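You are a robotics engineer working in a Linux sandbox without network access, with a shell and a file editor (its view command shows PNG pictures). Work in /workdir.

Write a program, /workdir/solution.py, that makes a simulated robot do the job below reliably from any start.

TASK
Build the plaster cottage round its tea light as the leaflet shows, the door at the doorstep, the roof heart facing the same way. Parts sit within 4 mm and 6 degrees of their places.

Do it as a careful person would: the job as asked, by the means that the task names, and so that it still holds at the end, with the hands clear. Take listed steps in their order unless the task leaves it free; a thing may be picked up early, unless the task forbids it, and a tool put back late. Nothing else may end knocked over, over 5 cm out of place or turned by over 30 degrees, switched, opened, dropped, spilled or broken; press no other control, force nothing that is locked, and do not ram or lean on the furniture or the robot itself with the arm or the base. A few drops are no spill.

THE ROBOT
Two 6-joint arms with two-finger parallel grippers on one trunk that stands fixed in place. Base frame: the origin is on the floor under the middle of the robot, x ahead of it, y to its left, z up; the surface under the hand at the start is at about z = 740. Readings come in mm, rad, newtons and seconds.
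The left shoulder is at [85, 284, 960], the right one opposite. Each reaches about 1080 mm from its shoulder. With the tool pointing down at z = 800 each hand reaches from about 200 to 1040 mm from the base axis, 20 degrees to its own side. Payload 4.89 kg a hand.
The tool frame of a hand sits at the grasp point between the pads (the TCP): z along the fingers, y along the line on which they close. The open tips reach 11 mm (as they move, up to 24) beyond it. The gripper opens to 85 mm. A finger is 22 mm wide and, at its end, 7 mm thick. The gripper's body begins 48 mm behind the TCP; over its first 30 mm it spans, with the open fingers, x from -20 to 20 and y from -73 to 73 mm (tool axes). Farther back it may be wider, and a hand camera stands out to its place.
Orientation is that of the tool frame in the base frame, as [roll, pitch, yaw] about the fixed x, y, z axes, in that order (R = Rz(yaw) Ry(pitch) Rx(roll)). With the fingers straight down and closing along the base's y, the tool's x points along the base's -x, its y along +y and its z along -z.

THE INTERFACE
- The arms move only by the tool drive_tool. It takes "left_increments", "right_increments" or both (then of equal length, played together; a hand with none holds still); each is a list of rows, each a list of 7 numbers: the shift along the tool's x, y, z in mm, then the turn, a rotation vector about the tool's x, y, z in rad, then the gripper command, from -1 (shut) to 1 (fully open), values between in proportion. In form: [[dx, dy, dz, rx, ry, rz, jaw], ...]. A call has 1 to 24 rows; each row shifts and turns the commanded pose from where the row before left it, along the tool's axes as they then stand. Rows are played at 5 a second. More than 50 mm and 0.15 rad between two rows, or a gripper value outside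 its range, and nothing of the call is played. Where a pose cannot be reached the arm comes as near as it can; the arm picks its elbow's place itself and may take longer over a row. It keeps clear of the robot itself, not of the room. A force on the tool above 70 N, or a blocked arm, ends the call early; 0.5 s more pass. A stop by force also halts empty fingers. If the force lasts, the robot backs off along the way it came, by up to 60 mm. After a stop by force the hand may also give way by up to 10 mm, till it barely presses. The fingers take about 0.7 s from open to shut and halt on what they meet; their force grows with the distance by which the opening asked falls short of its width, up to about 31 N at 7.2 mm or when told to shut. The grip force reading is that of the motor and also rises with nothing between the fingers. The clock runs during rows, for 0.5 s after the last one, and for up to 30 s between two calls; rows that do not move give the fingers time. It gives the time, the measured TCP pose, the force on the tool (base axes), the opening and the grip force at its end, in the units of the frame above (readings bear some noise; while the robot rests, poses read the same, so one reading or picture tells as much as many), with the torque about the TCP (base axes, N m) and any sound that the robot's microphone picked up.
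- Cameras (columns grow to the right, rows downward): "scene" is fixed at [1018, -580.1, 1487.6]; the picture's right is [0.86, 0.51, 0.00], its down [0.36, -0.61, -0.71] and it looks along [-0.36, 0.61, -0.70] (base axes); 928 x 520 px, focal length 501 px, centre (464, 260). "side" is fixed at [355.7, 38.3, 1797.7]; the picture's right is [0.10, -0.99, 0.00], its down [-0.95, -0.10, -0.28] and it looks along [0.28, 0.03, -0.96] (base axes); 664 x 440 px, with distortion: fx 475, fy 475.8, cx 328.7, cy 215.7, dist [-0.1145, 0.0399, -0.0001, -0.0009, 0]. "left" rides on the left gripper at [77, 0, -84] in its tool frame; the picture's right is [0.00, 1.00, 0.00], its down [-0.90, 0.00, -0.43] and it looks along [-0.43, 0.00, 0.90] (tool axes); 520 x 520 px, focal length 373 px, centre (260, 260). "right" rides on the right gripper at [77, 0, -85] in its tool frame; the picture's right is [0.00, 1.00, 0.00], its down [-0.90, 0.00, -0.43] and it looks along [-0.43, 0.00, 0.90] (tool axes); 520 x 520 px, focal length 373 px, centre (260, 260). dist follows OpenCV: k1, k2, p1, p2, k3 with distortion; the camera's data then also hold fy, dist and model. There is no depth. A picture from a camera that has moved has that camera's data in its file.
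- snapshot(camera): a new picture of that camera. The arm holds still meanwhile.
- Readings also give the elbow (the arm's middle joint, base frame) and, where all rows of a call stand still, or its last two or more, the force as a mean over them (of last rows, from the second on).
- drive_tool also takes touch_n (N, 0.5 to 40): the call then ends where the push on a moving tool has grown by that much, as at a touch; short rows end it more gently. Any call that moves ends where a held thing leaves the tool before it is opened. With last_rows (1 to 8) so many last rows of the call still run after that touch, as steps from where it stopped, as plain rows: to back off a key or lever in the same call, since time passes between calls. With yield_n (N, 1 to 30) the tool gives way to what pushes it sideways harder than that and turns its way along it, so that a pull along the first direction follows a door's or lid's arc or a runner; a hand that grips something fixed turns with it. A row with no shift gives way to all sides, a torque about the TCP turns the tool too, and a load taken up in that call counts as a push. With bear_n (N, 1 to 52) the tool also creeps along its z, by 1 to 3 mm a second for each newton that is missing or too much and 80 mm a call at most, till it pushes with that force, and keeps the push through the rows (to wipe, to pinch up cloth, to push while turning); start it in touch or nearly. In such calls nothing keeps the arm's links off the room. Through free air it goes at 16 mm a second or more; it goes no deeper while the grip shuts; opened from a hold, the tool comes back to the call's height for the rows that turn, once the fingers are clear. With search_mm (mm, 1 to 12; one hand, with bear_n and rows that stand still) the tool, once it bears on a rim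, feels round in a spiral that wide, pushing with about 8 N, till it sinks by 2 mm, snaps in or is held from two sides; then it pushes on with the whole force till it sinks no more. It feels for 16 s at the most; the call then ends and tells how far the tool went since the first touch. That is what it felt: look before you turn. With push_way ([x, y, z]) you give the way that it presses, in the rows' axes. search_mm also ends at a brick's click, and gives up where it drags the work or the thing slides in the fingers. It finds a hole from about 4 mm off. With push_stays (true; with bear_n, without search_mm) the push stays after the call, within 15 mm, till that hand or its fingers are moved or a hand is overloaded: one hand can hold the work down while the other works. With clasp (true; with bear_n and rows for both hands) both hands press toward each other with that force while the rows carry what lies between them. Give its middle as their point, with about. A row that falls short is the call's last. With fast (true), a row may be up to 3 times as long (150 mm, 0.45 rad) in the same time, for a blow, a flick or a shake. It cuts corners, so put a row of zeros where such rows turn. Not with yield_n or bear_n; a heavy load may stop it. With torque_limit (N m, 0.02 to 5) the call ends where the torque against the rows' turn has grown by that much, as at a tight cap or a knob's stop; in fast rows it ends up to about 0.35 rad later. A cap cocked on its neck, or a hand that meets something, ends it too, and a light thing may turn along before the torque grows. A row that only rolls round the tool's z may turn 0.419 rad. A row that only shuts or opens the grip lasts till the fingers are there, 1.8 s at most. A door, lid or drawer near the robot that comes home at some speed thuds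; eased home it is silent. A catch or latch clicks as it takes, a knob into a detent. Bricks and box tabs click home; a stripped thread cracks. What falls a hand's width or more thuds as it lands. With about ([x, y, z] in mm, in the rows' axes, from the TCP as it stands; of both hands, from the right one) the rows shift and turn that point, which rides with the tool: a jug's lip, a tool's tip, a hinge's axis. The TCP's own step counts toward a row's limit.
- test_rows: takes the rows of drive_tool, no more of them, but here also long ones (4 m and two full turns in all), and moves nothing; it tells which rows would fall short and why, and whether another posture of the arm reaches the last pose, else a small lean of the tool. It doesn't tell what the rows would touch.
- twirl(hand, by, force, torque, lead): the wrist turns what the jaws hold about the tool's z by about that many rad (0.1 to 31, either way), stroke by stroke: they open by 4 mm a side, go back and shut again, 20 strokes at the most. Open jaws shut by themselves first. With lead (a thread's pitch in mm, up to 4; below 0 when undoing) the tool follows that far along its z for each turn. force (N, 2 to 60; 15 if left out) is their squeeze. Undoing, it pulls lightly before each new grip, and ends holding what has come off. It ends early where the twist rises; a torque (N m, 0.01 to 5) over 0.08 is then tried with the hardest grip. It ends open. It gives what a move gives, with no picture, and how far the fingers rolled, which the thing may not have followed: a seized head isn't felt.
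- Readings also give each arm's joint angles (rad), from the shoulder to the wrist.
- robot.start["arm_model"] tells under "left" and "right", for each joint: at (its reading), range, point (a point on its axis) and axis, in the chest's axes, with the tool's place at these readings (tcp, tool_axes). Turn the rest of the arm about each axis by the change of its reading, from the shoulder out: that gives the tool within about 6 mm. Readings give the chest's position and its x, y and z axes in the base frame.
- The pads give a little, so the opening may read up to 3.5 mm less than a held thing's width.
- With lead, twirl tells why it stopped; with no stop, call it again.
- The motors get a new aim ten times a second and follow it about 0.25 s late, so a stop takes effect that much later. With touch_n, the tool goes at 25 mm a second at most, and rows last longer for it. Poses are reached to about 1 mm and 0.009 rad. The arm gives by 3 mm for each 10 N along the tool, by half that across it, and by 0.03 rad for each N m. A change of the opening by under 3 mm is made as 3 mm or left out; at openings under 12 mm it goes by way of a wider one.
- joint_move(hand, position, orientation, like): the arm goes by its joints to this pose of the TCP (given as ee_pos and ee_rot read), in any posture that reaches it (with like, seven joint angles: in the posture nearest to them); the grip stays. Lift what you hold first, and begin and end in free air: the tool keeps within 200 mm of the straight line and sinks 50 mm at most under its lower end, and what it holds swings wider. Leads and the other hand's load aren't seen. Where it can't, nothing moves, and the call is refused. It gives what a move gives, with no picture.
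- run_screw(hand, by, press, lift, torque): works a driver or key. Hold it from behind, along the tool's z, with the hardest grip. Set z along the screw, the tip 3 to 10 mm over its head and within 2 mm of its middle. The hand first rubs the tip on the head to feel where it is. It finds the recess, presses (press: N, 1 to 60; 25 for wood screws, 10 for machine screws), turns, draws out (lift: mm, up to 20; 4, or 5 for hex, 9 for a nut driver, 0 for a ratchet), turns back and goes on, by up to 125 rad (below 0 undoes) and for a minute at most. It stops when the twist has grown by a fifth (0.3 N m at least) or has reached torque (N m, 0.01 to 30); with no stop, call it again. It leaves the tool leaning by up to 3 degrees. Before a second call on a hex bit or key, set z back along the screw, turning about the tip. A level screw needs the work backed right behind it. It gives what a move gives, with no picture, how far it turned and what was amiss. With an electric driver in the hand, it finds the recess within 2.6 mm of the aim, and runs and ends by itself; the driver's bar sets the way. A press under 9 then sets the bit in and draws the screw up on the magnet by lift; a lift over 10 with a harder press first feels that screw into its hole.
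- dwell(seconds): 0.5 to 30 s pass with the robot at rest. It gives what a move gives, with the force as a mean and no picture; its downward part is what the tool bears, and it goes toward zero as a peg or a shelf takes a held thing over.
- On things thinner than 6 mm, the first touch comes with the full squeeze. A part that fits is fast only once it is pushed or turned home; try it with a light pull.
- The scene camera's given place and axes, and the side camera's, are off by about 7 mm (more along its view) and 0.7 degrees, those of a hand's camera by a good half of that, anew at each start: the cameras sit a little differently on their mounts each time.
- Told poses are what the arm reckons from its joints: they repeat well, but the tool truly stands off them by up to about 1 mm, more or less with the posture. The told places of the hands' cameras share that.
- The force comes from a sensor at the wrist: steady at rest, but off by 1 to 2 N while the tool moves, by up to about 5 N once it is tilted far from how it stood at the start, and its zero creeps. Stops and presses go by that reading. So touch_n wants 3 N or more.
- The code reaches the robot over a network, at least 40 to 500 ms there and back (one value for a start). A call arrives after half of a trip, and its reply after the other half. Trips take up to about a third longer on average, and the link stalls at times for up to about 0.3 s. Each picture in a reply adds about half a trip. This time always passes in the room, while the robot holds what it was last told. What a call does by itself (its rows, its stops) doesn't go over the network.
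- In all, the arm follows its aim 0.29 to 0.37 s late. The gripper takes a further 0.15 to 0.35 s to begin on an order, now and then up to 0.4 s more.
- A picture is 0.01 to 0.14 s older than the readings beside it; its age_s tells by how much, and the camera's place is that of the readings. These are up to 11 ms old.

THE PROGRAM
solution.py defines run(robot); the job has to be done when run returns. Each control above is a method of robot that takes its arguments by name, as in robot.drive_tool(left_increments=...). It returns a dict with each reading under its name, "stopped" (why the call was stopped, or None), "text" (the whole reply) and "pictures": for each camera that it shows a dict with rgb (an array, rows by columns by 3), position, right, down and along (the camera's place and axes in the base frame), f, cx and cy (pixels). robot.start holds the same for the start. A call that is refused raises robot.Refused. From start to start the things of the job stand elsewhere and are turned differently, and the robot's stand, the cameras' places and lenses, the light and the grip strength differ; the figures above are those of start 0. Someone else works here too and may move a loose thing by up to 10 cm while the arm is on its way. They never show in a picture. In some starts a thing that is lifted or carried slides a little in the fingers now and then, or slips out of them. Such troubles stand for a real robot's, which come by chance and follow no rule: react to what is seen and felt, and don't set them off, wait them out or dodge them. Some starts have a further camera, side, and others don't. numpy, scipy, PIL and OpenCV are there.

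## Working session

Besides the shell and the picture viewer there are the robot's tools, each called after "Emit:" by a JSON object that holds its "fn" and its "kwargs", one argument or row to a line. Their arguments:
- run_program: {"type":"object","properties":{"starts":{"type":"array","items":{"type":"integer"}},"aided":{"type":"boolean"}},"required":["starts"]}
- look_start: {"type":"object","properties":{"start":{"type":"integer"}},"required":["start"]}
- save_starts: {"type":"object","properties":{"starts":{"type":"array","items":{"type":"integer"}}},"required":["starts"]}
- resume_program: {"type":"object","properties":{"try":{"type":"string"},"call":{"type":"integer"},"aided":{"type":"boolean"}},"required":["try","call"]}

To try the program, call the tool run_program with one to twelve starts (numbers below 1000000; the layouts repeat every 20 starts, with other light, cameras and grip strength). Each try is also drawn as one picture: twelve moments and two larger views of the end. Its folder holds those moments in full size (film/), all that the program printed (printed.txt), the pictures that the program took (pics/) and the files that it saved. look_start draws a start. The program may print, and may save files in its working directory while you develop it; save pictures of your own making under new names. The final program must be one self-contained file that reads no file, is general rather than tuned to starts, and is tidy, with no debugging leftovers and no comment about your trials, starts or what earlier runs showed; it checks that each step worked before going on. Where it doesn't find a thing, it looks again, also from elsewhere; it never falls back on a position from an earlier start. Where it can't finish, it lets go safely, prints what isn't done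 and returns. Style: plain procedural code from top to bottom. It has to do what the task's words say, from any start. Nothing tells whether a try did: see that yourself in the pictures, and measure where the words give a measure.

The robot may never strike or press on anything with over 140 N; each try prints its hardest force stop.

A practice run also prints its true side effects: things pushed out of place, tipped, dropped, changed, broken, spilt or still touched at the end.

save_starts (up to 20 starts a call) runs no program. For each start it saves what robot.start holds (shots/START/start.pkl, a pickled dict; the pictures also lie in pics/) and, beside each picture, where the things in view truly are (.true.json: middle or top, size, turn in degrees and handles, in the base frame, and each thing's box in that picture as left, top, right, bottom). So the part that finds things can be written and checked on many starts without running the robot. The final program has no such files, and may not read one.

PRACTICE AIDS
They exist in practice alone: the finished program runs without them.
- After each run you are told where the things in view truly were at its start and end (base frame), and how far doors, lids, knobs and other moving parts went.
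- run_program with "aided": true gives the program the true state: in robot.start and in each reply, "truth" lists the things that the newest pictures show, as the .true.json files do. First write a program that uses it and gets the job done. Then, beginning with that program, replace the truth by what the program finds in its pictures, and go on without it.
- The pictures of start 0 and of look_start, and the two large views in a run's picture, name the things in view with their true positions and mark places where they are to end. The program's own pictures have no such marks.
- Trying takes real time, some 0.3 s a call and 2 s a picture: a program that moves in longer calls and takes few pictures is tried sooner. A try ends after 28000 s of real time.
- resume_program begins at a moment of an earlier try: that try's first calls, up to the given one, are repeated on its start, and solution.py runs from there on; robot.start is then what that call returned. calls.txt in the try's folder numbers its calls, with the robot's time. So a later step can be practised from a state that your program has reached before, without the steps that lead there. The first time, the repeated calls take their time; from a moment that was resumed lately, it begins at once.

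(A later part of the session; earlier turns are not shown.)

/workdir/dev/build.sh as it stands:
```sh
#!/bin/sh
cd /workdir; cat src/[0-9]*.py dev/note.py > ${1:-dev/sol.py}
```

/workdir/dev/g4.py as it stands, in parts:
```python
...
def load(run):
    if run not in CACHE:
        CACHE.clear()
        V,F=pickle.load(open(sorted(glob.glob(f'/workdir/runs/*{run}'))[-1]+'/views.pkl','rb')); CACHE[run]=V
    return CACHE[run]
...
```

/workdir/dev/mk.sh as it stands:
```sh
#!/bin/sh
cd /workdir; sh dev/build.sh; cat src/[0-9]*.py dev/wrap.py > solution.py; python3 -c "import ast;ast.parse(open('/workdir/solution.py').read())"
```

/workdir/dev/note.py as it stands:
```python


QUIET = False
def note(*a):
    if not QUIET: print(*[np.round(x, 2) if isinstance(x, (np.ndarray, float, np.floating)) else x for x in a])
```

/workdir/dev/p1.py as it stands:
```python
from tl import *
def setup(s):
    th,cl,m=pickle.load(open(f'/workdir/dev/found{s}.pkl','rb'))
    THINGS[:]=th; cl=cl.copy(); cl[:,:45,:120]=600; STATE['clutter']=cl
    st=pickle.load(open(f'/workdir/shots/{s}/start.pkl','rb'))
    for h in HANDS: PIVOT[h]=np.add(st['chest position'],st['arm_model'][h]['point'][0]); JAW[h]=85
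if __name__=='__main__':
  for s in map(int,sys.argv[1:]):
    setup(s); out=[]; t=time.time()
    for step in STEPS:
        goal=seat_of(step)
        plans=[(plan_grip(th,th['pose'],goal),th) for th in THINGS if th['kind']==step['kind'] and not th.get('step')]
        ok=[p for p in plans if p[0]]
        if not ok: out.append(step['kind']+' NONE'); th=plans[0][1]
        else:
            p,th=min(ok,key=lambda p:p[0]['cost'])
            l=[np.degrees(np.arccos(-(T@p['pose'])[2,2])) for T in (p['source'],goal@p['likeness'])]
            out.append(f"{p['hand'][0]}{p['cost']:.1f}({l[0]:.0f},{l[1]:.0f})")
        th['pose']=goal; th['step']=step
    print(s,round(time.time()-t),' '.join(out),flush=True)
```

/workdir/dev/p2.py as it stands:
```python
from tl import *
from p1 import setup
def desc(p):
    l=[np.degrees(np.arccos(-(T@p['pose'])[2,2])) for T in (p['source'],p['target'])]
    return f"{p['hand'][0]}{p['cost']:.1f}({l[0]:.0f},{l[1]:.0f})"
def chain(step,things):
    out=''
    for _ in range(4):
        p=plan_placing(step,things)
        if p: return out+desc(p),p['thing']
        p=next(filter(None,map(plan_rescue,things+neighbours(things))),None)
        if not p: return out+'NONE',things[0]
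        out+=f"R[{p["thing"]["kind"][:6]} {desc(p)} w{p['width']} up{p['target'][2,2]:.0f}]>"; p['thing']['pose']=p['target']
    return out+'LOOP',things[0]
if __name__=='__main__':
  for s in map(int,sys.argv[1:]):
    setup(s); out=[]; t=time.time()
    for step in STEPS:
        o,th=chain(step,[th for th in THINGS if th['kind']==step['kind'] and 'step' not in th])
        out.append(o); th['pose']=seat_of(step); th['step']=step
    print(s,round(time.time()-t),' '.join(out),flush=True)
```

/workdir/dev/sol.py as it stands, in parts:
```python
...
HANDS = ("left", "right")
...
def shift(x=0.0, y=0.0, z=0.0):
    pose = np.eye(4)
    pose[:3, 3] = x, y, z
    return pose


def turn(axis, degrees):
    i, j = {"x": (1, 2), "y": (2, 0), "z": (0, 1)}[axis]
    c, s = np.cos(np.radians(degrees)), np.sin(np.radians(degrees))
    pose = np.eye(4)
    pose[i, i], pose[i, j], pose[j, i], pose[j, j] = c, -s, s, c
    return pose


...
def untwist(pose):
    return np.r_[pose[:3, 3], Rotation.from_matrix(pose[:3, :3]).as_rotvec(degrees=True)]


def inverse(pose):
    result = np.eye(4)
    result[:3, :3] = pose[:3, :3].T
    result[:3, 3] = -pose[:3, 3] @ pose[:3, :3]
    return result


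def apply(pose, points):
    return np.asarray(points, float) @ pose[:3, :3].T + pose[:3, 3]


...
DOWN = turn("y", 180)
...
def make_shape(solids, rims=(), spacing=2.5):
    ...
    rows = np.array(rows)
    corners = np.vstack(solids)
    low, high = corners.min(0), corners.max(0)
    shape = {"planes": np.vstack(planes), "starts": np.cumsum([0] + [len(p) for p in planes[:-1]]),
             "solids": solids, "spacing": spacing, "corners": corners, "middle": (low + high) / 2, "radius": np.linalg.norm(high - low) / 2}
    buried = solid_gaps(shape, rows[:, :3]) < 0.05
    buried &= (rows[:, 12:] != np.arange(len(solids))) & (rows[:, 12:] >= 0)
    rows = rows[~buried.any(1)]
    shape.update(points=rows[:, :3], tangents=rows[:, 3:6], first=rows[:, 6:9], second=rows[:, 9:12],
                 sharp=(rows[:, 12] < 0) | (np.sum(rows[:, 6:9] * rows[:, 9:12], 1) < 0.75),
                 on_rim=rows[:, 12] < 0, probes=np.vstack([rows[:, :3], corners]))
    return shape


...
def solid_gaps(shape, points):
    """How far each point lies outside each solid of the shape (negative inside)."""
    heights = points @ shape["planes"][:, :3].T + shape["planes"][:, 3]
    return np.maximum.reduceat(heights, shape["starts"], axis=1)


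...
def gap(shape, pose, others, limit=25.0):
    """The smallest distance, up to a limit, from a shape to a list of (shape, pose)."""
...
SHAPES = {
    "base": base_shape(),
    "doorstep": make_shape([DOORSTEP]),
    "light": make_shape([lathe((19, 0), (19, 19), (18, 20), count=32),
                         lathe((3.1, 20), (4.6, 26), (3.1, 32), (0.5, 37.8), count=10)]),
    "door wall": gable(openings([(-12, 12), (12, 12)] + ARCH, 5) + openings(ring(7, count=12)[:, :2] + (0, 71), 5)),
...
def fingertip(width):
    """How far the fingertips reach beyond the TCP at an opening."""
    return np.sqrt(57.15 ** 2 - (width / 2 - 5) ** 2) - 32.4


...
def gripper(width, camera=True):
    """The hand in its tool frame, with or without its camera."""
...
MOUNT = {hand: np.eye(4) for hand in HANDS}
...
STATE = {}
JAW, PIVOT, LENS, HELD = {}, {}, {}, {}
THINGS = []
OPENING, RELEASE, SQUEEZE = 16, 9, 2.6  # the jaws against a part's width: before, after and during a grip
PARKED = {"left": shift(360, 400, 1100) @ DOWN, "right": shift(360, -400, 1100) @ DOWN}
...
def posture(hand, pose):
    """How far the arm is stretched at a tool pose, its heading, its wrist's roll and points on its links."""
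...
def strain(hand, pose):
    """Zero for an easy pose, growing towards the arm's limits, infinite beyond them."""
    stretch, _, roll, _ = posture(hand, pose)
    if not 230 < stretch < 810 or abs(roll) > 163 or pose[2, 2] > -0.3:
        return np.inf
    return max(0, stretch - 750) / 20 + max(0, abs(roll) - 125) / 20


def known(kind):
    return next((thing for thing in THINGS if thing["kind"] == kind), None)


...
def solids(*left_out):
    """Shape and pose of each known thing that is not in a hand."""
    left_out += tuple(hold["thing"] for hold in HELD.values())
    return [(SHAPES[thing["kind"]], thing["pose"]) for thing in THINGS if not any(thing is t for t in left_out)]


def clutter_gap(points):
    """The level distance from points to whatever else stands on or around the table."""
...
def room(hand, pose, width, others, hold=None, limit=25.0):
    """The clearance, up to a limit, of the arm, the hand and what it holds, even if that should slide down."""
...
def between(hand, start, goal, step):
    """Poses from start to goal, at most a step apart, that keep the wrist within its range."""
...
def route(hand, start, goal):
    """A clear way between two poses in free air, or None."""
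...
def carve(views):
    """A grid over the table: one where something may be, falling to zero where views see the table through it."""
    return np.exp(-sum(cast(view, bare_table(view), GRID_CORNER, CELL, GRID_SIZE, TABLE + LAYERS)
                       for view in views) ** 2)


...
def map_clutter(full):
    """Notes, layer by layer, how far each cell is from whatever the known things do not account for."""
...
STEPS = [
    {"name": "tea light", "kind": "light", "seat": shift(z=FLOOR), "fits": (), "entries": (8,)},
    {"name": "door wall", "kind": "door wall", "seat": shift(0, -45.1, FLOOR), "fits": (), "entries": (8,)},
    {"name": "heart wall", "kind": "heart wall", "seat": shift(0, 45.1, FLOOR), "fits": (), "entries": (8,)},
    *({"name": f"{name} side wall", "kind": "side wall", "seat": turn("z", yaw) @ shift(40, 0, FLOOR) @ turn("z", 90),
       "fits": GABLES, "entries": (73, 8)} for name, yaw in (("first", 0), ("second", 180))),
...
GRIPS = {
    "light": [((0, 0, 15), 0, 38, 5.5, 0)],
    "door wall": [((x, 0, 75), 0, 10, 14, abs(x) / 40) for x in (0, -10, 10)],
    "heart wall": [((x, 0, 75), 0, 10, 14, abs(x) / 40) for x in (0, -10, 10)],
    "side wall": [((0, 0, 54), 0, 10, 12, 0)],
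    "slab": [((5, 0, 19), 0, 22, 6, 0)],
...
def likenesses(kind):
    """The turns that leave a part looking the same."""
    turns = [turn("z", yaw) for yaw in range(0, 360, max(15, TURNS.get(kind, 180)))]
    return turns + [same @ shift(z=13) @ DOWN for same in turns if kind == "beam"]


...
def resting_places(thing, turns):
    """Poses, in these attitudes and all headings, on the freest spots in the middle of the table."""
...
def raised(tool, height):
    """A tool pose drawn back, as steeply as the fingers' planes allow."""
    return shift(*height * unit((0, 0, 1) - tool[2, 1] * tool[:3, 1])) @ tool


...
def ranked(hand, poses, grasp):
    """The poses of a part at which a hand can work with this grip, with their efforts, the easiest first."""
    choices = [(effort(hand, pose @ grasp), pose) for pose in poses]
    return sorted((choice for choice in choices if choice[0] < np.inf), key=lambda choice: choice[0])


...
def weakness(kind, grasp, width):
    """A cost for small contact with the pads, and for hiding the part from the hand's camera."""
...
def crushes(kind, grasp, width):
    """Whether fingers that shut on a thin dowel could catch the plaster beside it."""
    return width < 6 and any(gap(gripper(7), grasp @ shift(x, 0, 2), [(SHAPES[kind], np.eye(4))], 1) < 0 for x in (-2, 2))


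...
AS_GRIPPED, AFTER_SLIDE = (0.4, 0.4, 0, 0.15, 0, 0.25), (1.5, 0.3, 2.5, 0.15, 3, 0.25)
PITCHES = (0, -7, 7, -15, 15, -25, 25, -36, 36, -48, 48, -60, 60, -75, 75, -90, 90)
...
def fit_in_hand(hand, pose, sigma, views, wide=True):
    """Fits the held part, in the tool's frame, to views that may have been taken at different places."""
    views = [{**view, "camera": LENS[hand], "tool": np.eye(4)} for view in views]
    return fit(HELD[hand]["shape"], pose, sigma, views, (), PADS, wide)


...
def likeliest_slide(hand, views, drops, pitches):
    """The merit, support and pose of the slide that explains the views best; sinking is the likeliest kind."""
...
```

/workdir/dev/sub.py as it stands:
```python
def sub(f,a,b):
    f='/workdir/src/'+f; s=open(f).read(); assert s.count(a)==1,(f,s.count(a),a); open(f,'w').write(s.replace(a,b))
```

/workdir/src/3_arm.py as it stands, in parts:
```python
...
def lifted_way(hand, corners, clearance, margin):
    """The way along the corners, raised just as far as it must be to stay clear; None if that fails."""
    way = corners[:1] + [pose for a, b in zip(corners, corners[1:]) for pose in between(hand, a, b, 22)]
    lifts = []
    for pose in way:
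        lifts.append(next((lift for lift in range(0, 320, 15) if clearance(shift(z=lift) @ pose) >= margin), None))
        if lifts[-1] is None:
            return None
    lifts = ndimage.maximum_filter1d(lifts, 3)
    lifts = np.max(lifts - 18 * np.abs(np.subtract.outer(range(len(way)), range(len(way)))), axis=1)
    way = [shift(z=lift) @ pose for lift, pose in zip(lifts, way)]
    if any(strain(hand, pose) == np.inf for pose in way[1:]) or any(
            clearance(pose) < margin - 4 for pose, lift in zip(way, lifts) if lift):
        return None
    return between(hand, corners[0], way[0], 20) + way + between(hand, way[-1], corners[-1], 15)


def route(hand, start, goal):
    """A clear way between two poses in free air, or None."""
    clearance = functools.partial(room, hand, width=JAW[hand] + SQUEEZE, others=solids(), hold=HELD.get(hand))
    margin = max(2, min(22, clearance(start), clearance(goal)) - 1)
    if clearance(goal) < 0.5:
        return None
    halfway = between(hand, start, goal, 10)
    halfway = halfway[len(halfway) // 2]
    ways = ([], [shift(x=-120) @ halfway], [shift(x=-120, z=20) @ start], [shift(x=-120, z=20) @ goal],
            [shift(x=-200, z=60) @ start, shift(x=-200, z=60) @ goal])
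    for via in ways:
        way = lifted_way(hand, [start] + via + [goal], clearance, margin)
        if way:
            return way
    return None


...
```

```bash
cd /workdir/dev; export OMP_NUM_THREADS=1; cat > q1.py <<'EOF'
from p2 import *
import glob,sol
from g4 import load
def state(run,n):
    setup(3); V=load(run)
    THINGS[:]=[dict(kind=kk,pose=p,**({'step':next(s for s in STEPS if s['name']==st)} if st else {})) for kk,p,st in V[n]['things']]
    STATE['clutter']=pickle.load(open(f'/workdir/runs/{run}/state.pkl','rb'))[1].astype(np.float32); return V
def why(hand,T,width,others):
    J=posture(hand,T)[3]; g=gripper(round(width))
    return dict(strain=round(strain(hand,T),1),armclutter=round(float(clutter_gap(J)-48)),arm=round(min(solid_gaps(s,apply(inverse(p),J)).min()-72 for s,p in others)),
      hand=round(gap(g,T,others),1),table=round(gap(g,T,[(SHAPES['table'],shift(z=740))]),1),hclut=round(float(clutter_gap(apply(T,g['probes'])))))
if __name__=='__main__':
    V=state('031_start60',66); th=known('heart wall'); print([(t['kind'],t['pose'][:2,3].round()) for t in THINGS])
    for z in (106,113):
      for lean in (63,72,81,90,99,108,117):
        g=shift(0,0,z)@turn('z',90)@turn('y',lean)@DOWN@shift(z=2-fingertip(4))
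        for same in likenesses('heart wall'):
            T=th['pose']@same@g
            if T[2,2]<-0.5:
                print(z,lean,T[:3,2].round(2),[(b,round(weakness('heart wall',g@shift(z=-b),4),1),crushes('heart wall',g@shift(z=-b),4),round(gap(gripper(20),T@shift(z=-b),[(SHAPES['table'],shift(z=740))]),1)) for b in (0,1.5,3)],[why('left',T@turn('z',f),20,solids(th)) for f in (0,180)][0])
EOF
python3 q1.py | cut -c1-260;  grep -B4 -A1 "no way" ../runs/031_start66/log.txt | head -8 | cut -c1-200;  grep -B3 "no way" ../runs/031_start69/log.txt | head -8 | cut -c1-200
```

```text
[('base', array([834.,  24.])), ('door wall', array([836., -21.])), ('light', array([834.,  23.])), ('leaflet', array([1035.,   65.])), ('leaflet', array([1034., -623.])), ('rack', array([752., 306.])), ('side wall', array([718., 372.])), ('side wall', array([
106 63 [-0.66  0.01 -0.75] [(0, np.float64(5.6), True, np.float64(-1.4)), (1.5, np.float64(5.8), True, np.float64(-0.3)), (3, np.float64(6.1), True, np.float64(0.8))] {'strain': inf, 'armclutter': -6, 'arm': 41, 'hand': 25.0, 'table': np.float64(-1.4), 'hclut'
106 72 [-0.53  0.01 -0.85] [(0, np.float64(5.6), True, np.float64(-0.2)), (1.5, np.float64(5.7), True, np.float64(1.1)), (3, np.float64(6.2), True, np.float64(2.3))] {'strain': inf, 'armclutter': -3, 'arm': 44, 'hand': 25.0, 'table': np.float64(-0.2), 'hclut':
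106 81 [-0.39  0.   -0.92] [(0, np.float64(5.6), True, np.float64(1.2)), (1.5, np.float64(5.8), True, np.float64(2.6)), (3, np.float64(6.3), True, np.float64(3.9))] {'strain': inf, 'armclutter': -3, 'arm': 50, 'hand': 25.0, 'table': np.float64(1.2), 'hclut': 1
106 90 [-0.24  0.   -0.97] [(0, np.float64(5.5), True, np.float64(2.7)), (1.5, np.float64(5.8), True, np.float64(4.2)), (3, np.float64(6.2), True, np.float64(5.6))] {'strain': inf, 'armclutter': -3, 'arm': 61, 'hand': 25.0, 'table': np.float64(2.7), 'hclut': 1
106 99 [-0.09 -0.   -1.  ] [(0, np.float64(5.5), True, np.float64(4.4)), (1.5, np.float64(5.8), True, np.float64(5.9)), (3, np.float64(6.2), True, np.float64(7.4))] {'strain': inf, 'armclutter': 0, 'arm': 103, 'hand': 25.0, 'table': np.float64(4.4), 'hclut': 1
106 108 [ 0.07 -0.   -1.  ] [(0, np.float64(5.5), True, np.float64(4.6)), (1.5, np.float64(5.7), True, np.float64(6.1)), (3, np.float64(6.1), True, np.float64(7.6))] {'strain': inf, 'armclutter': 0, 'arm': 120, 'hand': 25.0, 'table': np.float64(4.6), 'hclut': 
106 117 [ 0.22 -0.01 -0.97] [(0, np.float64(5.5), True, np.float64(2.9)), (1.5, np.float64(5.6), True, np.float64(4.4)), (3, np.float64(5.8), True, np.float64(5.9))] {'strain': inf, 'armclutter': 0, 'arm': 97, 'hand': 25.0, 'table': np.float64(2.9), 'hclut': 1
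113 63 [-0.66  0.01 -0.75] [(0, np.float64(5.7), False, np.float64(-3.1)), (1.5, np.float64(5.9), False, np.float64(-2.0)), (3, np.float64(6.2), False, np.float64(-0.9))] {'strain': inf, 'armclutter': -6, 'arm': 40, 'hand': 25.0, 'table': np.float64(-3.1), 'hc
113 72 [-0.53  0.01 -0.85] [(0, np.float64(5.6), False, np.float64(-1.9)), (1.5, np.float64(5.8), False, np.float64(-0.7)), (3, np.float64(6.4), False, np.float64(0.6))] {'strain': inf, 'armclutter': -3, 'arm': 44, 'hand': 25.0, 'table': np.float64(-1.9), 'hcl
113 81 [-0.39  0.   -0.92] [(0, np.float64(5.6), False, np.float64(-0.5)), (1.5, np.float64(5.8), False, np.float64(0.8)), (3, np.float64(6.5), False, np.float64(2.2))] {'strain': inf, 'armclutter': -3, 'arm': 50, 'hand': 25.0, 'table': np.float64(-0.5), 'hclu
113 90 [-0.24  0.   -0.97] [(0, np.float64(5.6), False, np.float64(1.0)), (1.5, np.float64(6.0), False, np.float64(2.5)), (3, np.float64(6.4), False, np.float64(3.9))] {'strain': inf, 'armclutter': -3, 'arm': 54, 'hand': 25.0, 'table': np.float64(1.0), 'hclut'
113 99 [-0.09 -0.   -1.  ] [(0, np.float64(5.6), True, np.float64(2.7)), (1.5, np.float64(5.8), True, np.float64(4.2)), (3, np.float64(6.5), True, np.float64(5.7))] {'strain': inf, 'armclutter': 0, 'arm': 96, 'hand': 25.0, 'table': np.float64(2.7), 'hclut': 12
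113 108 [ 0.07 -0.   -1.  ] [(0, np.float64(5.6), True, np.float64(2.9)), (1.5, np.float64(5.8), True, np.float64(4.4)), (3, np.float64(6.3), True, np.float64(5.9))] {'strain': inf, 'armclutter': 0, 'arm': 118, 'hand': 25.0, 'table': np.float64(2.9), 'hclut': 
113 117 [ 0.22 -0.01 -0.97] [(0, np.float64(5.6), True, np.float64(1.2)), (1.5, np.float64(5.8), True, np.float64(2.7)), (3, np.float64(6.1), True, np.float64(4.1))] {'strain': inf, 'armclutter': 0, 'arm': 95, 'hand': 25.0, 'table': np.float64(1.2), 'hclut': 1
gripped 9.9 18.8 [ 0.9 -0.2  0.1] [-11.68   0.    85.62   0.    -9.     0.  ]
!! SAB lift
!! insert failed 7.6 [775.6 451.1 896.7]
set down False False [ 0.3 -0.4 -0.5]
no way left [ 360.  400. 1100.]
no way left [ 360.  400. 1100.]
no way left [ 360.  400. 1100.]
no way left [ 360.  400. 1100.]
  view 83 left 636.2 call 226
second look 0.78 0.81 0.82 [-0.26 -0.16  1.41  0.12  0.74  0.08]
held 0.78 SLID [-0.39  0.    0.47  0.    0.1   0.  ] 5.9
no way left [486.33 162.28 890.3 ]
  view 84 left 642.6 call 229
held 0.8 SLID [-0.95 -0.28  0.5   0.03  0.89 -0.18] 5.9
no way left [486.53 162.33 890.26]
--
```

```bash
cd /workdir/dev; export OMP_NUM_THREADS=1; grep -n -A12 "SAB lift" ../runs/031_start66/log.txt | grep view | tail -1; cat > q2.py <<'EOF'
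from q1 import *
def trace(hand,start,goal):
    cl=functools.partial(room, hand, width=JAW[hand] + SQUEEZE, others=solids(), hold=HELD.get(hand))
    print('start',cl(start),'goal',cl(goal),why(hand,start,JAW[hand],solids()),why(hand,goal,JAW[hand],solids()))
    for T in between(hand,start,goal,60): print(T[:3,3].round(),[round(cl(shift(z=z)@T)) for z in (0,60,120,240)],[round(strain(hand,shift(z=z)@T),1) for z in (0,60,120,240)],why(hand,T,JAW[hand],solids())['armclutter'])
    print(route(hand,start,goal) is not None)
V=load('031_start66'); n=next(i for i in range(1,len(V)) if V[i-1]['held'] and V[i-1]['held']['left'][0]=='heart wall' and not V[i]['held'])
V=state('031_start66',n); JAW['left']=85; st=V[n-1]['tool'].copy(); st=raised(st,70+896.7-st[2,3]); trace('left',st,PARKED['left'])
V=state('031_start69',84); th=known('door wall'); JAW['left']=1.4; hp=V[84]['held']['left'][1]
HELD['left']=dict(thing=th,shape=SHAPES['door wall'],pose=hp,sag=30,grasp=dict(width=4))
print(untwist(V[84]['tool']@DOWN).round(), untwist(hp).round())
sp=[s for _,s in ranked('left',resting_places(th,[np.eye(4)]),inverse(hp))]; g=min((shift(z=52)@s@inverse(hp) for s in sp),key=lambda g:np.linalg.norm(g[:3,3]-(486,162,890))); print(untwist(g@DOWN).round())
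trace('left',V[84]['tool'],g)
EOF
python3 q2.py 2>&1 | sed 's/np.float64//g' | cut -c1-300
```

```text
143-  view 63 left 467.7 call 192
start 25.0 goal 25.0 {'strain': 0.0, 'armclutter': 252, 'arm': 137, 'hand': 25.0, 'table': 25.0, 'hclut': 212} {'strain': 0.0, 'armclutter': 156, 'arm': 45, 'hand': 25.0, 'table': 25.0, 'hclut': 226}
[777. 179. 978.] [25, 25, 25, 25] [0.0, 0.0, 0.0, (2.6)] 261
[739. 199. 989.] [25, 25, 25, 25] [0.0, 0.0, 0.0, (1.1)] 246
[ 701.  219. 1000.] [25, 25, 25, 25] [0.0, 0.0, 0.0, 0.0] 231
[ 663.  239. 1011.] [25, 25, 25, 25] [0.0, 0.0, 0.0, 0.0] 216
[ 625.  259. 1022.] [25, 25, 25, 25] [0.0, 0.0, 0.0, 0.0] 204
[ 587.  279. 1033.] [25, 25, 25, 25] [0.0, 0.0, 0.0, 0.0] 192
[ 549.  299. 1044.] [25, 25, 25, 25] [0.0, 0.0, 0.0, 0.0] 180
[ 512.  320. 1056.] [25, 25, 25, 25] [0.0, 0.0, 0.0, 0.0] 170
[ 474.  340. 1067.] [25, 25, 25, 25] [0.0, 0.0, 0.0, 0.0] 167
[ 436.  360. 1078.] [25, 25, 25, 25] [0.0, 0.0, 0.0, 0.0] 166
[ 398.  380. 1089.] [25, 25, 25, 25] [0.0, 0.0, 0.0, 0.0] 158
[ 360.  400. 1100.] [25, 25, 25, 25] [0.0, 0.0, 0.0, 0.0] 156
True
[ 490.  176.  903.  -49.  -28. -112.] [ 86.  -1.  89.  94. -94. -49.]
[486. 162. 914.   0. -55.  -0.]
start 8.356737057574481 goal 21.999999999999996 {'strain': (0.5), 'armclutter': 60, 'arm': 97, 'hand': 25.0, 'table': 25.0, 'hclut': 179} {'strain': 0.0, 'armclutter': 198, 'arm': 183, 'hand': 25.0, 'table': 25.0, 'hclut': 107}
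[489. 176. 904.] [9, 25, 25, 25] [(0.2), (0.2), (0.2), (0.2)] 51
[489. 175. 904.] [10, 25, 25, 25] [0.0, 0.0, 0.0, 0.0] 51
[489. 174. 905.] [11, 25, 25, 25] [0.0, 0.0, 0.0, 0.0] 48
[489. 173. 906.] [12, 25, 25, 25] [0.0, 0.0, 0.0, 0.0] 48
[489. 172. 906.] [12, 25, 25, 25] [0.0, 0.0, 0.0, 0.0] 48
[488. 171. 907.] [13, 25, 25, 25] [0.0, 0.0, 0.0, 0.0] 54
[488. 170. 908.] [14, 25, 25, 25] [0.0, 0.0, 0.0, 0.0] 60
[488. 169. 908.] [15, 25, 25, 25] [0.0, 0.0, 0.0, 0.0] 66
[488. 169. 909.] [16, 25, 25, 25] [inf, 0.0, 0.0, 0.0] 75
[488. 168. 910.] [17, 25, 25, 25] [inf, inf, 0.0, 0.0] 87
[487. 167. 910.] [17, 25, 25, 25] [inf, inf, 0.0, 0.0] 99
[487. 166. 911.] [18, 25, 25, 25] [inf, inf, 0.0, 0.0] 117
[487. 165. 912.] [19, 25, 25, 25] [inf, inf, 0.0, 0.0] 138
[487. 164. 912.] [20, 25, 25, 25] [inf, 0.0, 0.0, 0.0] 159
[487. 163. 913.] [21, 25, 25, 25] [0.0, 0.0, 0.0, 0.0] 183
[486. 162. 914.] [22, 25, 25, 25] [0.0, 0.0, 0.0, 0.0] 198
False
```

```bash
cd /workdir/dev; export OMP_NUM_THREADS=1; cat > e1.py <<'EOF'
from sub import sub
sub('3_arm.py', '''    lifts = []
    for pose in way:
        lifts.append(next((lift for lift in range(0, 320, 15) if clearance(shift(z=lift) @ pose) >= margin), None))
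''', '''    lifts = []
    for pose in way:
        lifts.append(next((lift for lift in range(0, 320, 15) if clearance(shift(z=lift) @ pose) >= margin
                           and (not lifts or strain(hand, shift(z=lift) @ pose) < np.inf)), None))
''')
EOF
python3 e1.py; cd ..; sh dev/build.sh; cd dev; sed -i "s/^V=load('031_start66'); n=.*/n=63/" q2.py; python3 q2.py 2>&1 | sed 's/np.float64//g' | cut -c1-300 | (head -8; tail -1)
```

```text
start 25.0 goal 25.0 {'strain': 0.0, 'armclutter': 258, 'arm': 115, 'hand': 25.0, 'table': 25.0, 'hclut': 344} {'strain': 0.0, 'armclutter': 156, 'arm': 289, 'hand': 25.0, 'table': 25.0, 'hclut': 226}
[653. 233. 979.] [25, 25, 25, 25] [0.0, 0.0, 0.0, 0.0] 243
[624. 249. 991.] [25, 25, 25, 25] [0.0, 0.0, 0.0, 0.0] 228
[ 594.  266. 1003.] [25, 25, 25, 25] [0.0, 0.0, 0.0, 0.0] 213
[ 565.  283. 1015.] [25, 25, 25, 25] [0.0, 0.0, 0.0, 0.0] 198
[ 536.  300. 1027.] [25, 25, 25, 25] [0.0, 0.0, 0.0, 0.0] 186
[ 506.  316. 1039.] [25, 25, 25, 25] [0.0, 0.0, 0.0, 0.0] 174
[ 477.  333. 1052.] [25, 25, 25, 25] [0.0, 0.0, 0.0, 0.0] 169
```

```bash
cd /workdir/dev; export OMP_NUM_THREADS=1; grep -B8 -A12 "no way" ../runs/031_start66/log.txt | grep -v "no way" | cut -c1-100 | head -12; sed -i "s/^n=63/n=next(i for i,v in enumerate(load('031_start66')) if v['held'] and v['held']['left'][0]=='heart wall')+1/; s/^V=state('031_start69'.*/sys.exit()/" q2.py; python3 q2.py 2>&1 | sed 's/np.float64//g' | cut -c1-300
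```

```text
pick heart wall left 0.96 [-0.06  0.48  0.    0.    0.   -0.11] 1.18
steer 0.55
steer 0.08
  view 59 left 430.2 call 175
gripped 9.9 18.8 [ 0.9 -0.2  0.1] [-11.68   0.    85.62   0.    -9.     0.  ]
!! SAB lift
!! insert failed 7.6 [775.6 451.1 896.7]
set down False False [ 0.3 -0.4 -0.5]
  view 60 left 453.7 call 186
  view 61 left 458.3 call 188
  view 62 left 463.2 call 190
  view 63 left 467.7 call 192
start 25.0 goal 25.0 {'strain': 0.0, 'armclutter': 252, 'arm': 137, 'hand': 25.0, 'table': 25.0, 'hclut': 212} {'strain': 0.0, 'armclutter': 156, 'arm': 45, 'hand': 25.0, 'table': 25.0, 'hclut': 226}
[777. 180. 978.] [25, 25, 25, 25] [0.0, 0.0, 0.0, (2.5)] 261
[739. 200. 989.] [25, 25, 25, 25] [0.0, 0.0, 0.0, (1.1)] 246
[ 702.  220. 1000.] [25, 25, 25, 25] [0.0, 0.0, 0.0, 0.0] 231
[ 664.  240. 1011.] [25, 25, 25, 25] [0.0, 0.0, 0.0, 0.0] 219
[ 626.  260. 1022.] [25, 25, 25, 25] [0.0, 0.0, 0.0, 0.0] 204
[ 588.  280. 1033.] [25, 25, 25, 25] [0.0, 0.0, 0.0, 0.0] 192
[ 550.  300. 1044.] [25, 25, 25, 25] [0.0, 0.0, 0.0, 0.0] 180
[ 512.  320. 1056.] [25, 25, 25, 25] [0.0, 0.0, 0.0, 0.0] 170
[ 474.  340. 1067.] [25, 25, 25, 25] [0.0, 0.0, 0.0, 0.0] 167
[ 436.  360. 1078.] [25, 25, 25, 25] [0.0, 0.0, 0.0, 0.0] 166
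[ 398.  380. 1089.] [25, 25, 25, 25] [0.0, 0.0, 0.0, 0.0] 158
[ 360.  400. 1100.] [25, 25, 25, 25] [0.0, 0.0, 0.0, 0.0] 156
True
```

```bash
cd /workdir/dev; export OMP_NUM_THREADS=1; sed -i "s/^n=next.*/n=60/" q2.py; python3 q2.py 2>&1 | sed 's/np.float64//g' | cut -c1-300
```

```text
start 25.0 goal 25.0 {'strain': 0.0, 'armclutter': 90, 'arm': 112, 'hand': 25.0, 'table': 25.0, 'hclut': 198} {'strain': 0.0, 'armclutter': 156, 'arm': 289, 'hand': 25.0, 'table': 25.0, 'hclut': 226}
[744. 447. 977.] [25, 25, 25, 25] [0.0, 0.0, 0.0, (0.2)] 93
[712. 443. 987.] [25, 25, 25, 25] [0.0, 0.0, 0.0, 0.0] 93
[680. 439. 997.] [25, 25, 25, 25] [0.0, 0.0, 0.0, 0.0] 96
[ 648.  435. 1008.] [25, 25, 25, 25] [0.0, 0.0, 0.0, 0.0] 99
[ 616.  431. 1018.] [25, 25, 25, 25] [0.0, 0.0, 0.0, 0.0] 99
[ 584.  427. 1028.] [25, 25, 25, 25] [0.0, 0.0, 0.0, 0.0] 102
[ 552.  423. 1038.] [25, 25, 25, 25] [0.0, 0.0, 0.0, 0.0] 105
[ 520.  419. 1049.] [25, 25, 25, 25] [0.0, 0.0, 0.0, 0.0] 114
[ 488.  416. 1059.] [25, 25, 25, 25] [0.0, 0.0, 0.0, 0.0] 123
[ 456.  412. 1069.] [25, 25, 25, 25] [0.0, 0.0, 0.0, 0.0] 139
[ 424.  408. 1079.] [25, 25, 25, 25] [0.0, 0.0, 0.0, 0.0] 144
[ 392.  404. 1090.] [25, 25, 25, 25] [0.0, 0.0, 0.0, 0.0] 148
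[ 360.  400. 1100.] [25, 25, 25, 25] [0.0, 0.0, 0.0, 0.0] 156
True
```

```bash
cd /workdir/dev; export OMP_NUM_THREADS=1; cat > q3.py <<'EOF'
from q1 import *
from matplotlib import cm
EOF
cat > q3.py <<'EOF'
from q1 import *
V=state('031_start66',60); JAW['left']=85
for h in HANDS: MOUNT[h]=[v for v in V[:60] if v['hand']==h][-1]['mount']
i0=max(i for i in range(50) if V[i]['hand']=='right' and abs(V[i]['tool'][2,3]-1100)<2 and V[i]['tool'][0,3]<520 and V[i]['tool'][1,3]<-280); print(i0)
vs=[{**v,'image':v['image'].astype(np.float32)} for v in V[i0:i0+12]]
keep=THINGS[:]; THINGS[:]=[dict(kind=k,pose=p) for k,p,s in V[58]['things']]; full=carve(vs); map_clutter(full); THINGS[:]=keep
st=raised(V[59]['tool'],70+896.7-V[59]['tool'][2,3])
print([(why('left',T,85,solids())['armclutter'],round(room('left',T,85,solids()))) for T in between('left',st,PARKED['left'],40)], route('left',st,PARKED['left']) is not None)
im=np.hstack([np.dstack([full[0]*255,(STATE['clutter'][k]==0)*255,(STATE['clutter'][k]==0)*255])[::-1,::-1] for k in (0,-1)]).astype(np.uint8)
cv2.imwrite('m.png',cv2.resize(im,None,fx=1.3,fy=1.3))
EOF
python3 q3.py
```

```text
34
[(16, 16), (9, 9), (7, 7), (6, 6), (11, 11), (34, 25), (65, 25), (93, 25), (124, 25), (141, 25), (146, 25), (150, 25), (158, 25)] False
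```

View /workdir/dev/m.png

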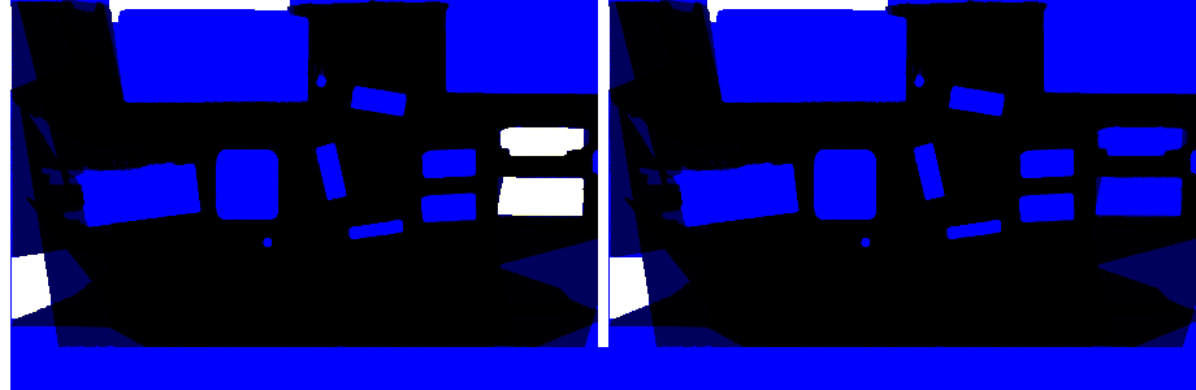

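```bash
cd /workdir/dev; export OMP_NUM_THREADS=1; cat > e1.py <<'EOF'
from sub import sub
sub('3_arm.py', '''    ways = ([], [shift(x=-120) @ halfway], [shift(x=-120, z=20) @ start], [shift(x=-120, z=20) @ goal],
            [shift(x=-200, z=60) @ start, shift(x=-200, z=60) @ goal])
    for via in ways:
        way = lifted_way(hand, [start] + via + [goal], clearance, margin)
''', '''    detours = ([], [shift(x=-120) @ halfway], [shift(y=-100 * np.sign(halfway[1, 3])) @ halfway],
               [shift(x=-120, z=20) @ start], [shift(x=-120, z=20) @ goal],
               [shift(x=-200, z=60) @ start, shift(x=-200, z=60) @ goal])
    for least, via in itertools.product((margin, min(margin, 7)), detours):
        way = lifted_way(hand, [start] + via + [goal], clearance, least)
''')
EOF
python3 e1.py; cd ..; sh dev/mk.sh; cd dev; python3 q3.py; grep -v -E "steer|view|cottage" ../runs/031_start69/log.txt | sed -n '/!! rescue/,$p' | head -8 | cut -c1-190; python3 st.py 031_start69 1400 | cut -c480-
```

```text
34
[(16, 16), (9, 9), (7, 7), (6, 6), (11, 11), (34, 25), (65, 25), (93, 25), (124, 25), (141, 25), (146, 25), (150, 25), (158, 25)] True
!! rescue ('left', np.float64(5.91679902248959), array([  0.        ,  22.67120552, 113.        ,  69.2820323 ,  69.2820323 , -69.2820323 ]), array([ 0.8660254, -0.5      ,  0.       ]))
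pick door wall left 0.94 [-0.05 -0.    0.22  0.    0.    0.  ] 5.92
gripped 5.6 42.5 [ 0.2 -0.3  1.5] [  0.    22.67 113.   -69.28 -69.28 -69.28]
stopped left stopped in row 4 (left hand): the held thing left the tool; the commanded pose is now the measured one [421.8  60.6 790.7] [ 0.9 -0.9  0. ]
stock [('base', 587.0, 12.0, 0.53), ('leaflet', 985.0, 93.0, 0.83), ('leaflet', 984.0, -624.0, 0.81), ('rack', 625.0, 317.0, 0.77), ('side wall', 579.0, 375.0, 0.86), ('side wall', 602.0, 24
missing ['door wall']
doorstep 0.74 0.18
astray door wall [446.95 104.92 767.66] 0.85 [447.2  105.21 745.15] [-0.5  -0.86  0.  ]
1](63)S[-3,9,1]!insert failed 10.1 [55!S[-3,10,1] downF survey ds0.73/0.12|fsw:2S[-3,13,1]!insert failed 10.1 [54!S[-3,13,1] downF survey ds0.81/0.11|fsw:2S[-2,7,1](64)2S[-2,8,1](63)S[-3,9,1]!insert failed 10.1 [55!S[-3,9,1] downF survey ds0.75/0.13|fsw:22..|ssw:DROP survey miss['side wall']ds0.81/0.13 found|ssw:!rescue ('left', np.flo!2S[0,-0,-0]2S[-0,-0,0] downT!rescue ('right', np.fl! downT..|frs:DROP!insert failed 18.7 [66! downF survey ds0.83/0.12|frs:2.|srs:22.|rb:2S[-0,3,-1].|rh:2S[0,2,-0].|c:. t=2800.4
```

```bash
cd /workdir/dev; export OMP_NUM_THREADS=1; awk '/===== first side/{c++} c>=1&&c<=2' ../runs/031_start69/log.txt | grep -E "^(pick|gripped|second|held|lowered|set down|!!)|view" | grep -B1 -E "^(pick|gripped|second|held|lowered|set down|!!)" | grep -v "^--" | cut -c1-130 | head -34; cat tr.py
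```

```text
  view 168 left 1285.3 call 473
pick side wall left 0.98 [-0.28 -0.11  0.    0.    0.   -0.21] 0.53
  view 169 left 1293.5 call 477
gripped 10.1 26.2 [ 1.  -0.7  0.4] [-0.    0.   66.75  0.   -0.    0.  ]
  view 171 left 1304.9 call 483
second look 0.79 0.87 0.9 [-3.62 -0.06  9.81 -0.08  1.49  0.07]
held 0.9 SLID [-3.23 -0.06  9.25 -0.08  1.49  0.07] 10.1
  view 172 left 1310.6 call 485
held 0.91 SLID [-3.16 -0.04  8.74 -0.13  1.27  0.08] 10.1
lowered [0. 0.] 62.69 [ 0.9 -1.2  0.9] [0.13 0.22 0.03] [ 0.37 -0.36 62.69 -0.03 -0.06 -0.14]
  view 173 left 1322.1 call 491
held 0.88 SLID [-3.19 -0.03  8.78 -0.18  1.26  0.05] 10.1
!! insert failed 10.1 [552.   -7.8 904.4]
  view 174 left 1324.6 call 493
held 0.86 SLID [-3.48 -0.04  9.51 -0.2   1.36  0.01] 10.1
  view 175 left 1332.0 call 497
held 0.86 SLID [-3.66 -0.04  9.96 -0.22  1.42 -0.03] 10.1
set down False [ 0.02 -1.01 -9.03 -0.03 -0.08  0.4 ] [ 0.9 -1.1  0.5]
  view 193 left 1460.8 call 542
pick side wall left 1.0 [0.3  0.09 0.   0.   0.   0.02] 0.32
  view 194 left 1468.8 call 546
gripped 10.1 25.7 [ 0.8 -0.6 -0.5] [-0.    0.   66.75  0.   -0.    0.  ]
  view 196 left 1479.0 call 552
second look 0.65 0.9 0.92 [-2.66 -0.   12.74 -0.07  0.76 -0.04]
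held 0.92 SLID [-3.   -0.   12.79 -0.07  0.88 -0.04] 10.1
!! insert failed 10.1 [548.   -3.3 944.8]
  view 197 left 1482.3 call 554
held 0.91 SLID [-3.14  0.   12.96 -0.13  0.94 -0.06] 10.1
  view 198 left 1489.9 call 558
held 0.9 SLID [-3.21  0.01 13.12 -0.2   0.97 -0.09] 10.1
set down False [ 1.74 -0.26 -8.46 -0.02  0.19 -0.16] [ 0.5 -1.2  0.4]
import pickle,numpy as np,sys,glob
V,F=pickle.load(open(sorted(glob.glob('/workdir/runs/*'+sys.argv[1]))[-1]+'/views.pkl','rb'))
seen=[]
for v in V:
    for t in v['truth'] or []:
        if any(k in t['name'] for k in sys.argv[2:]):
            c=np.array(t['centre'])
            last=[s for s in seen if s[0]==t['name']][-(2 if 'side' in t['name'] or 'slab' in t['name'] else 1):]
            if all(np.abs(c-s[1]).max()>2 for s in last): seen.append((t['name'],c)); print('v',v['n'],'c',v['call'],t['name'],c.round(),t.get('tilt'),t.get('turn',t.get('yaw')))
```

```bash
cd /workdir/dev; export OMP_NUM_THREADS=1; cat > s1.py <<'EOF'
from tl import *
from g4 import load
V=load('031_start69'); ims=[]
for n in (169,170,171,172,195,196):
    v={**V[n],'image':V[n]['image'].astype(np.float32)}; MOUNT['left']=v['mount']; im=v['image'].astype(np.uint8)
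    im=cv2.resize(im[120:500,160:360],None,fx=2,fy=2,interpolation=cv2.INTER_CUBIC)
    ims.append(im)
cv2.imwrite('m.png',np.hstack(ims[:4])[...,::-1])
for n in (169,170,171,172,195,196):
    v=V[n]; print(n,[ (np.array(t['centre'])-v['tool'][:3,3]).round(1) for t in v['truth'] if 'side' in t['name']],v['held'] and v['held']['left'][1][:3,3].round(1))
EOF
python3 s1.py
```

```text
169 [array([-23.1, 130.8, -34.2]), array([ -1.1,   0.8, -34.2])] {}
170 [array([  26.8,  387.7, -150.2]), array([ -0.2,   0.7, -34.2])] [ 0.4  0.  66.2]
171 [array([  32.1,  379.2, -165.9]), array([  0.1,   0.2, -34.9])] [ 0.4  0.  66.2]
172 [array([  27.8,  383.6, -124.1]), array([ -0.2,  -0.4, -34.1])] [-2.   0.1 75.5]
195 [array([  25.3,  387.8, -149.7]), array([  0.3,   0.8, -39.7])] [-0.2  0.  66.8]
196 [array([  31. ,  379.3, -164.8]), array([  0. ,   0.3, -39.8])] [-0.2  0.  66.8]
```

View /workdir/dev/m.png

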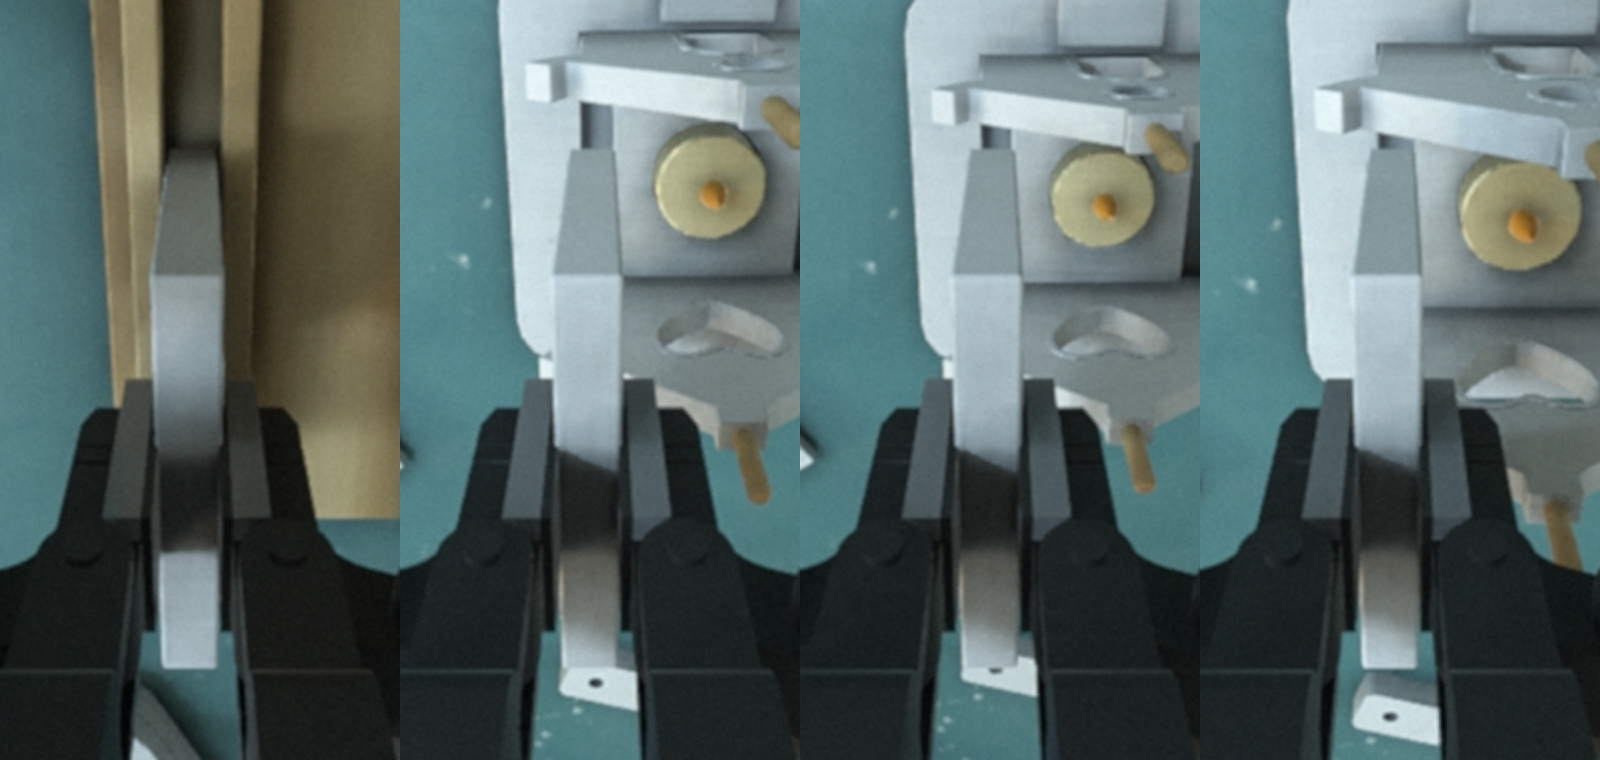

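```bash
cd /workdir/dev; export OMP_NUM_THREADS=1; cat > s2.py <<'EOF'
from tl import *
import glob
key={'light':'tea light','slab':'roof slab','beam':'ridge beam','heart':'roof heart'}
E=[]
for run in sorted(sum([glob.glob(f'/workdir/runs/{r}_start*') for r in ('022','023','024','025','026','027','028','031')],[])):
    try: V,F=pickle.load(open(run+'/views.pkl','rb'))
    except Exception: continue
    L=pickle.load(open(run+'/state.pkl','rb'))[4]
    for n in range(1,len(V)-1):
        if V[n]['held'] and not V[n-1]['held'] and V[n+1]['held'] and V[n]['truth']:
            hand,(kind,hp)=next(iter(V[n]['held'].items()))
            if np.abs(V[n+1]['held'][hand][1]-hp).max()>3 and 0: continue
            m=apply(hp,SHAPES[kind]['middle']); cs=[]
            for v in V[n-1:n+2]:
                c=[apply(inverse(v['tool']),t['centre']) for t in v['truth'] if key.get(kind,kind) in t['name']]
                cs.append(min(c,key=lambda c:np.linalg.norm(c-m)) if c else None)
            if any(c is None for c in cs) or np.linalg.norm(cs[0]-m)>4 or np.linalg.norm(cs[1]-cs[2])>2.2 or np.linalg.norm(cs[1]-m)>40: continue
            E.append(dict(run=run[-11:],n=n,hand=hand,kind=kind,pose=hp,true=(cs[1]+cs[2])/2-cs[0],lens=L[hand],views=[{k:v[k] for k in ('hand','image','f','centre','tool','camera','width','mount')} for v in V[n-1:n+2]]))
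pickle.dump(E,open('holds2.pkl','wb'))
print(len(E),{k:(sum(e['kind']==k for e in E),sum(e['kind']==k and np.linalg.norm(e['true'])>2.5 for e in E)) for k in GRIPS})
EOF
python3 s2.py; cat > s3.py <<'EOF'
from tl import *
import sol
E=pickle.load(open('holds2.pkl','rb')); K=int(sys.argv[1]); kinds=sys.argv[2].split(',')
def emph(shape,pose,k):
    rep=np.where((np.abs(shape['tangents']@pose[1,:3])>0.95)&shape['sharp']&~shape['on_rim'],k,1)
    return {**shape,**{n:np.repeat(shape[n],rep,0) for n in ('points','tangents','first','second','sharp')}}
for kind in kinds:
  bad=[];looks=0;err=[];N=0
  for e in E:
    if e['kind']!=kind: continue
    N+=1; hand=e['hand']; LENS[hand]=e['lens']; MOUNT[hand]=e['views'][0]['mount']
    vs=[{**v,'image':v['image'].astype(np.float32)} for v in e['views'][1:]]
    HELD[hand]=dict(shape=emph(SHAPES[kind],e['pose'],K),pose=e['pose']); pose=e['pose']; sigma=AS_GRIPPED
    _,support=fit_in_hand(hand,pose,AS_GRIPPED,vs[:1],False); merit=sl=0
    if support<0.78 or likeliest_slide(hand,vs[:1],[0],[0])[0]>support+0.04:
        looks+=1; _,support=fit_in_hand(hand,pose,AS_GRIPPED,vs,False)
        merit,sl,p=likeliest_slide(hand,vs,range(0,36,5),PITCHES[:7] if np.linalg.norm(e['true'])<8 else PITCHES)
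        if merit>support+0.055 and sl>0.72: pose,sigma=p,AFTER_SLIDE
    if max(support,sl*(sigma is AFTER_SLIDE))<0.6: bad.append(f"{e['run']}:{e['n']} unseen true{e['true'][::2].round()}"); continue
    pose,_=fit_in_hand(hand,pose,sigma,vs,False)
    m=SHAPES[kind]['middle']; d=apply(pose,m)-apply(e['pose'],m); err.append((d-e['true'])[::2])
    if abs(err[-1][0])>1.8 or abs(err[-1][1])>2.8: bad.append(f"{e['run']}:{e['n']} est{d[::2].round()} true{e['true'][::2].round()}")
  print(K,kind,N,'looks',looks,'rms',np.sqrt(np.mean(np.square(err),0)).round(2),len(bad),'; '.join(bad)[:420],flush=True)
EOF
(timeout 560 python3 s3.py 1 "side wall,beam" > o1.txt 2>&1 &); timeout 560 python3 s3.py 4 "side wall,beam" > o2.txt 2>&1; sleep 5; cat o1.txt o2.txt
```

```text
375 {'light': (41, np.int64(1)), 'door wall': (84, np.int64(7)), 'heart wall': (36, np.int64(2)), 'side wall': (76, np.int64(9)), 'slab': (56, np.int64(3)), 'beam': (27, np.int64(2)), 'heart': (29, np.int64(0)), 'chimney': (26, np.int64(0))}
1 side wall 76 looks 19 rms [0.66 1.41] 2 031_start69:170 est[-3.  9.] true[-1.  0.]; 031_start69:195 est[-3. 13.] true[0. 5.]
1 beam 27 looks 5 rms [0.48 0.69] 0 
4 side wall 76 looks 26 rms [0.51 0.45] 0 
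4 beam 27 looks 5 rms [0.52 0.71] 0 
```

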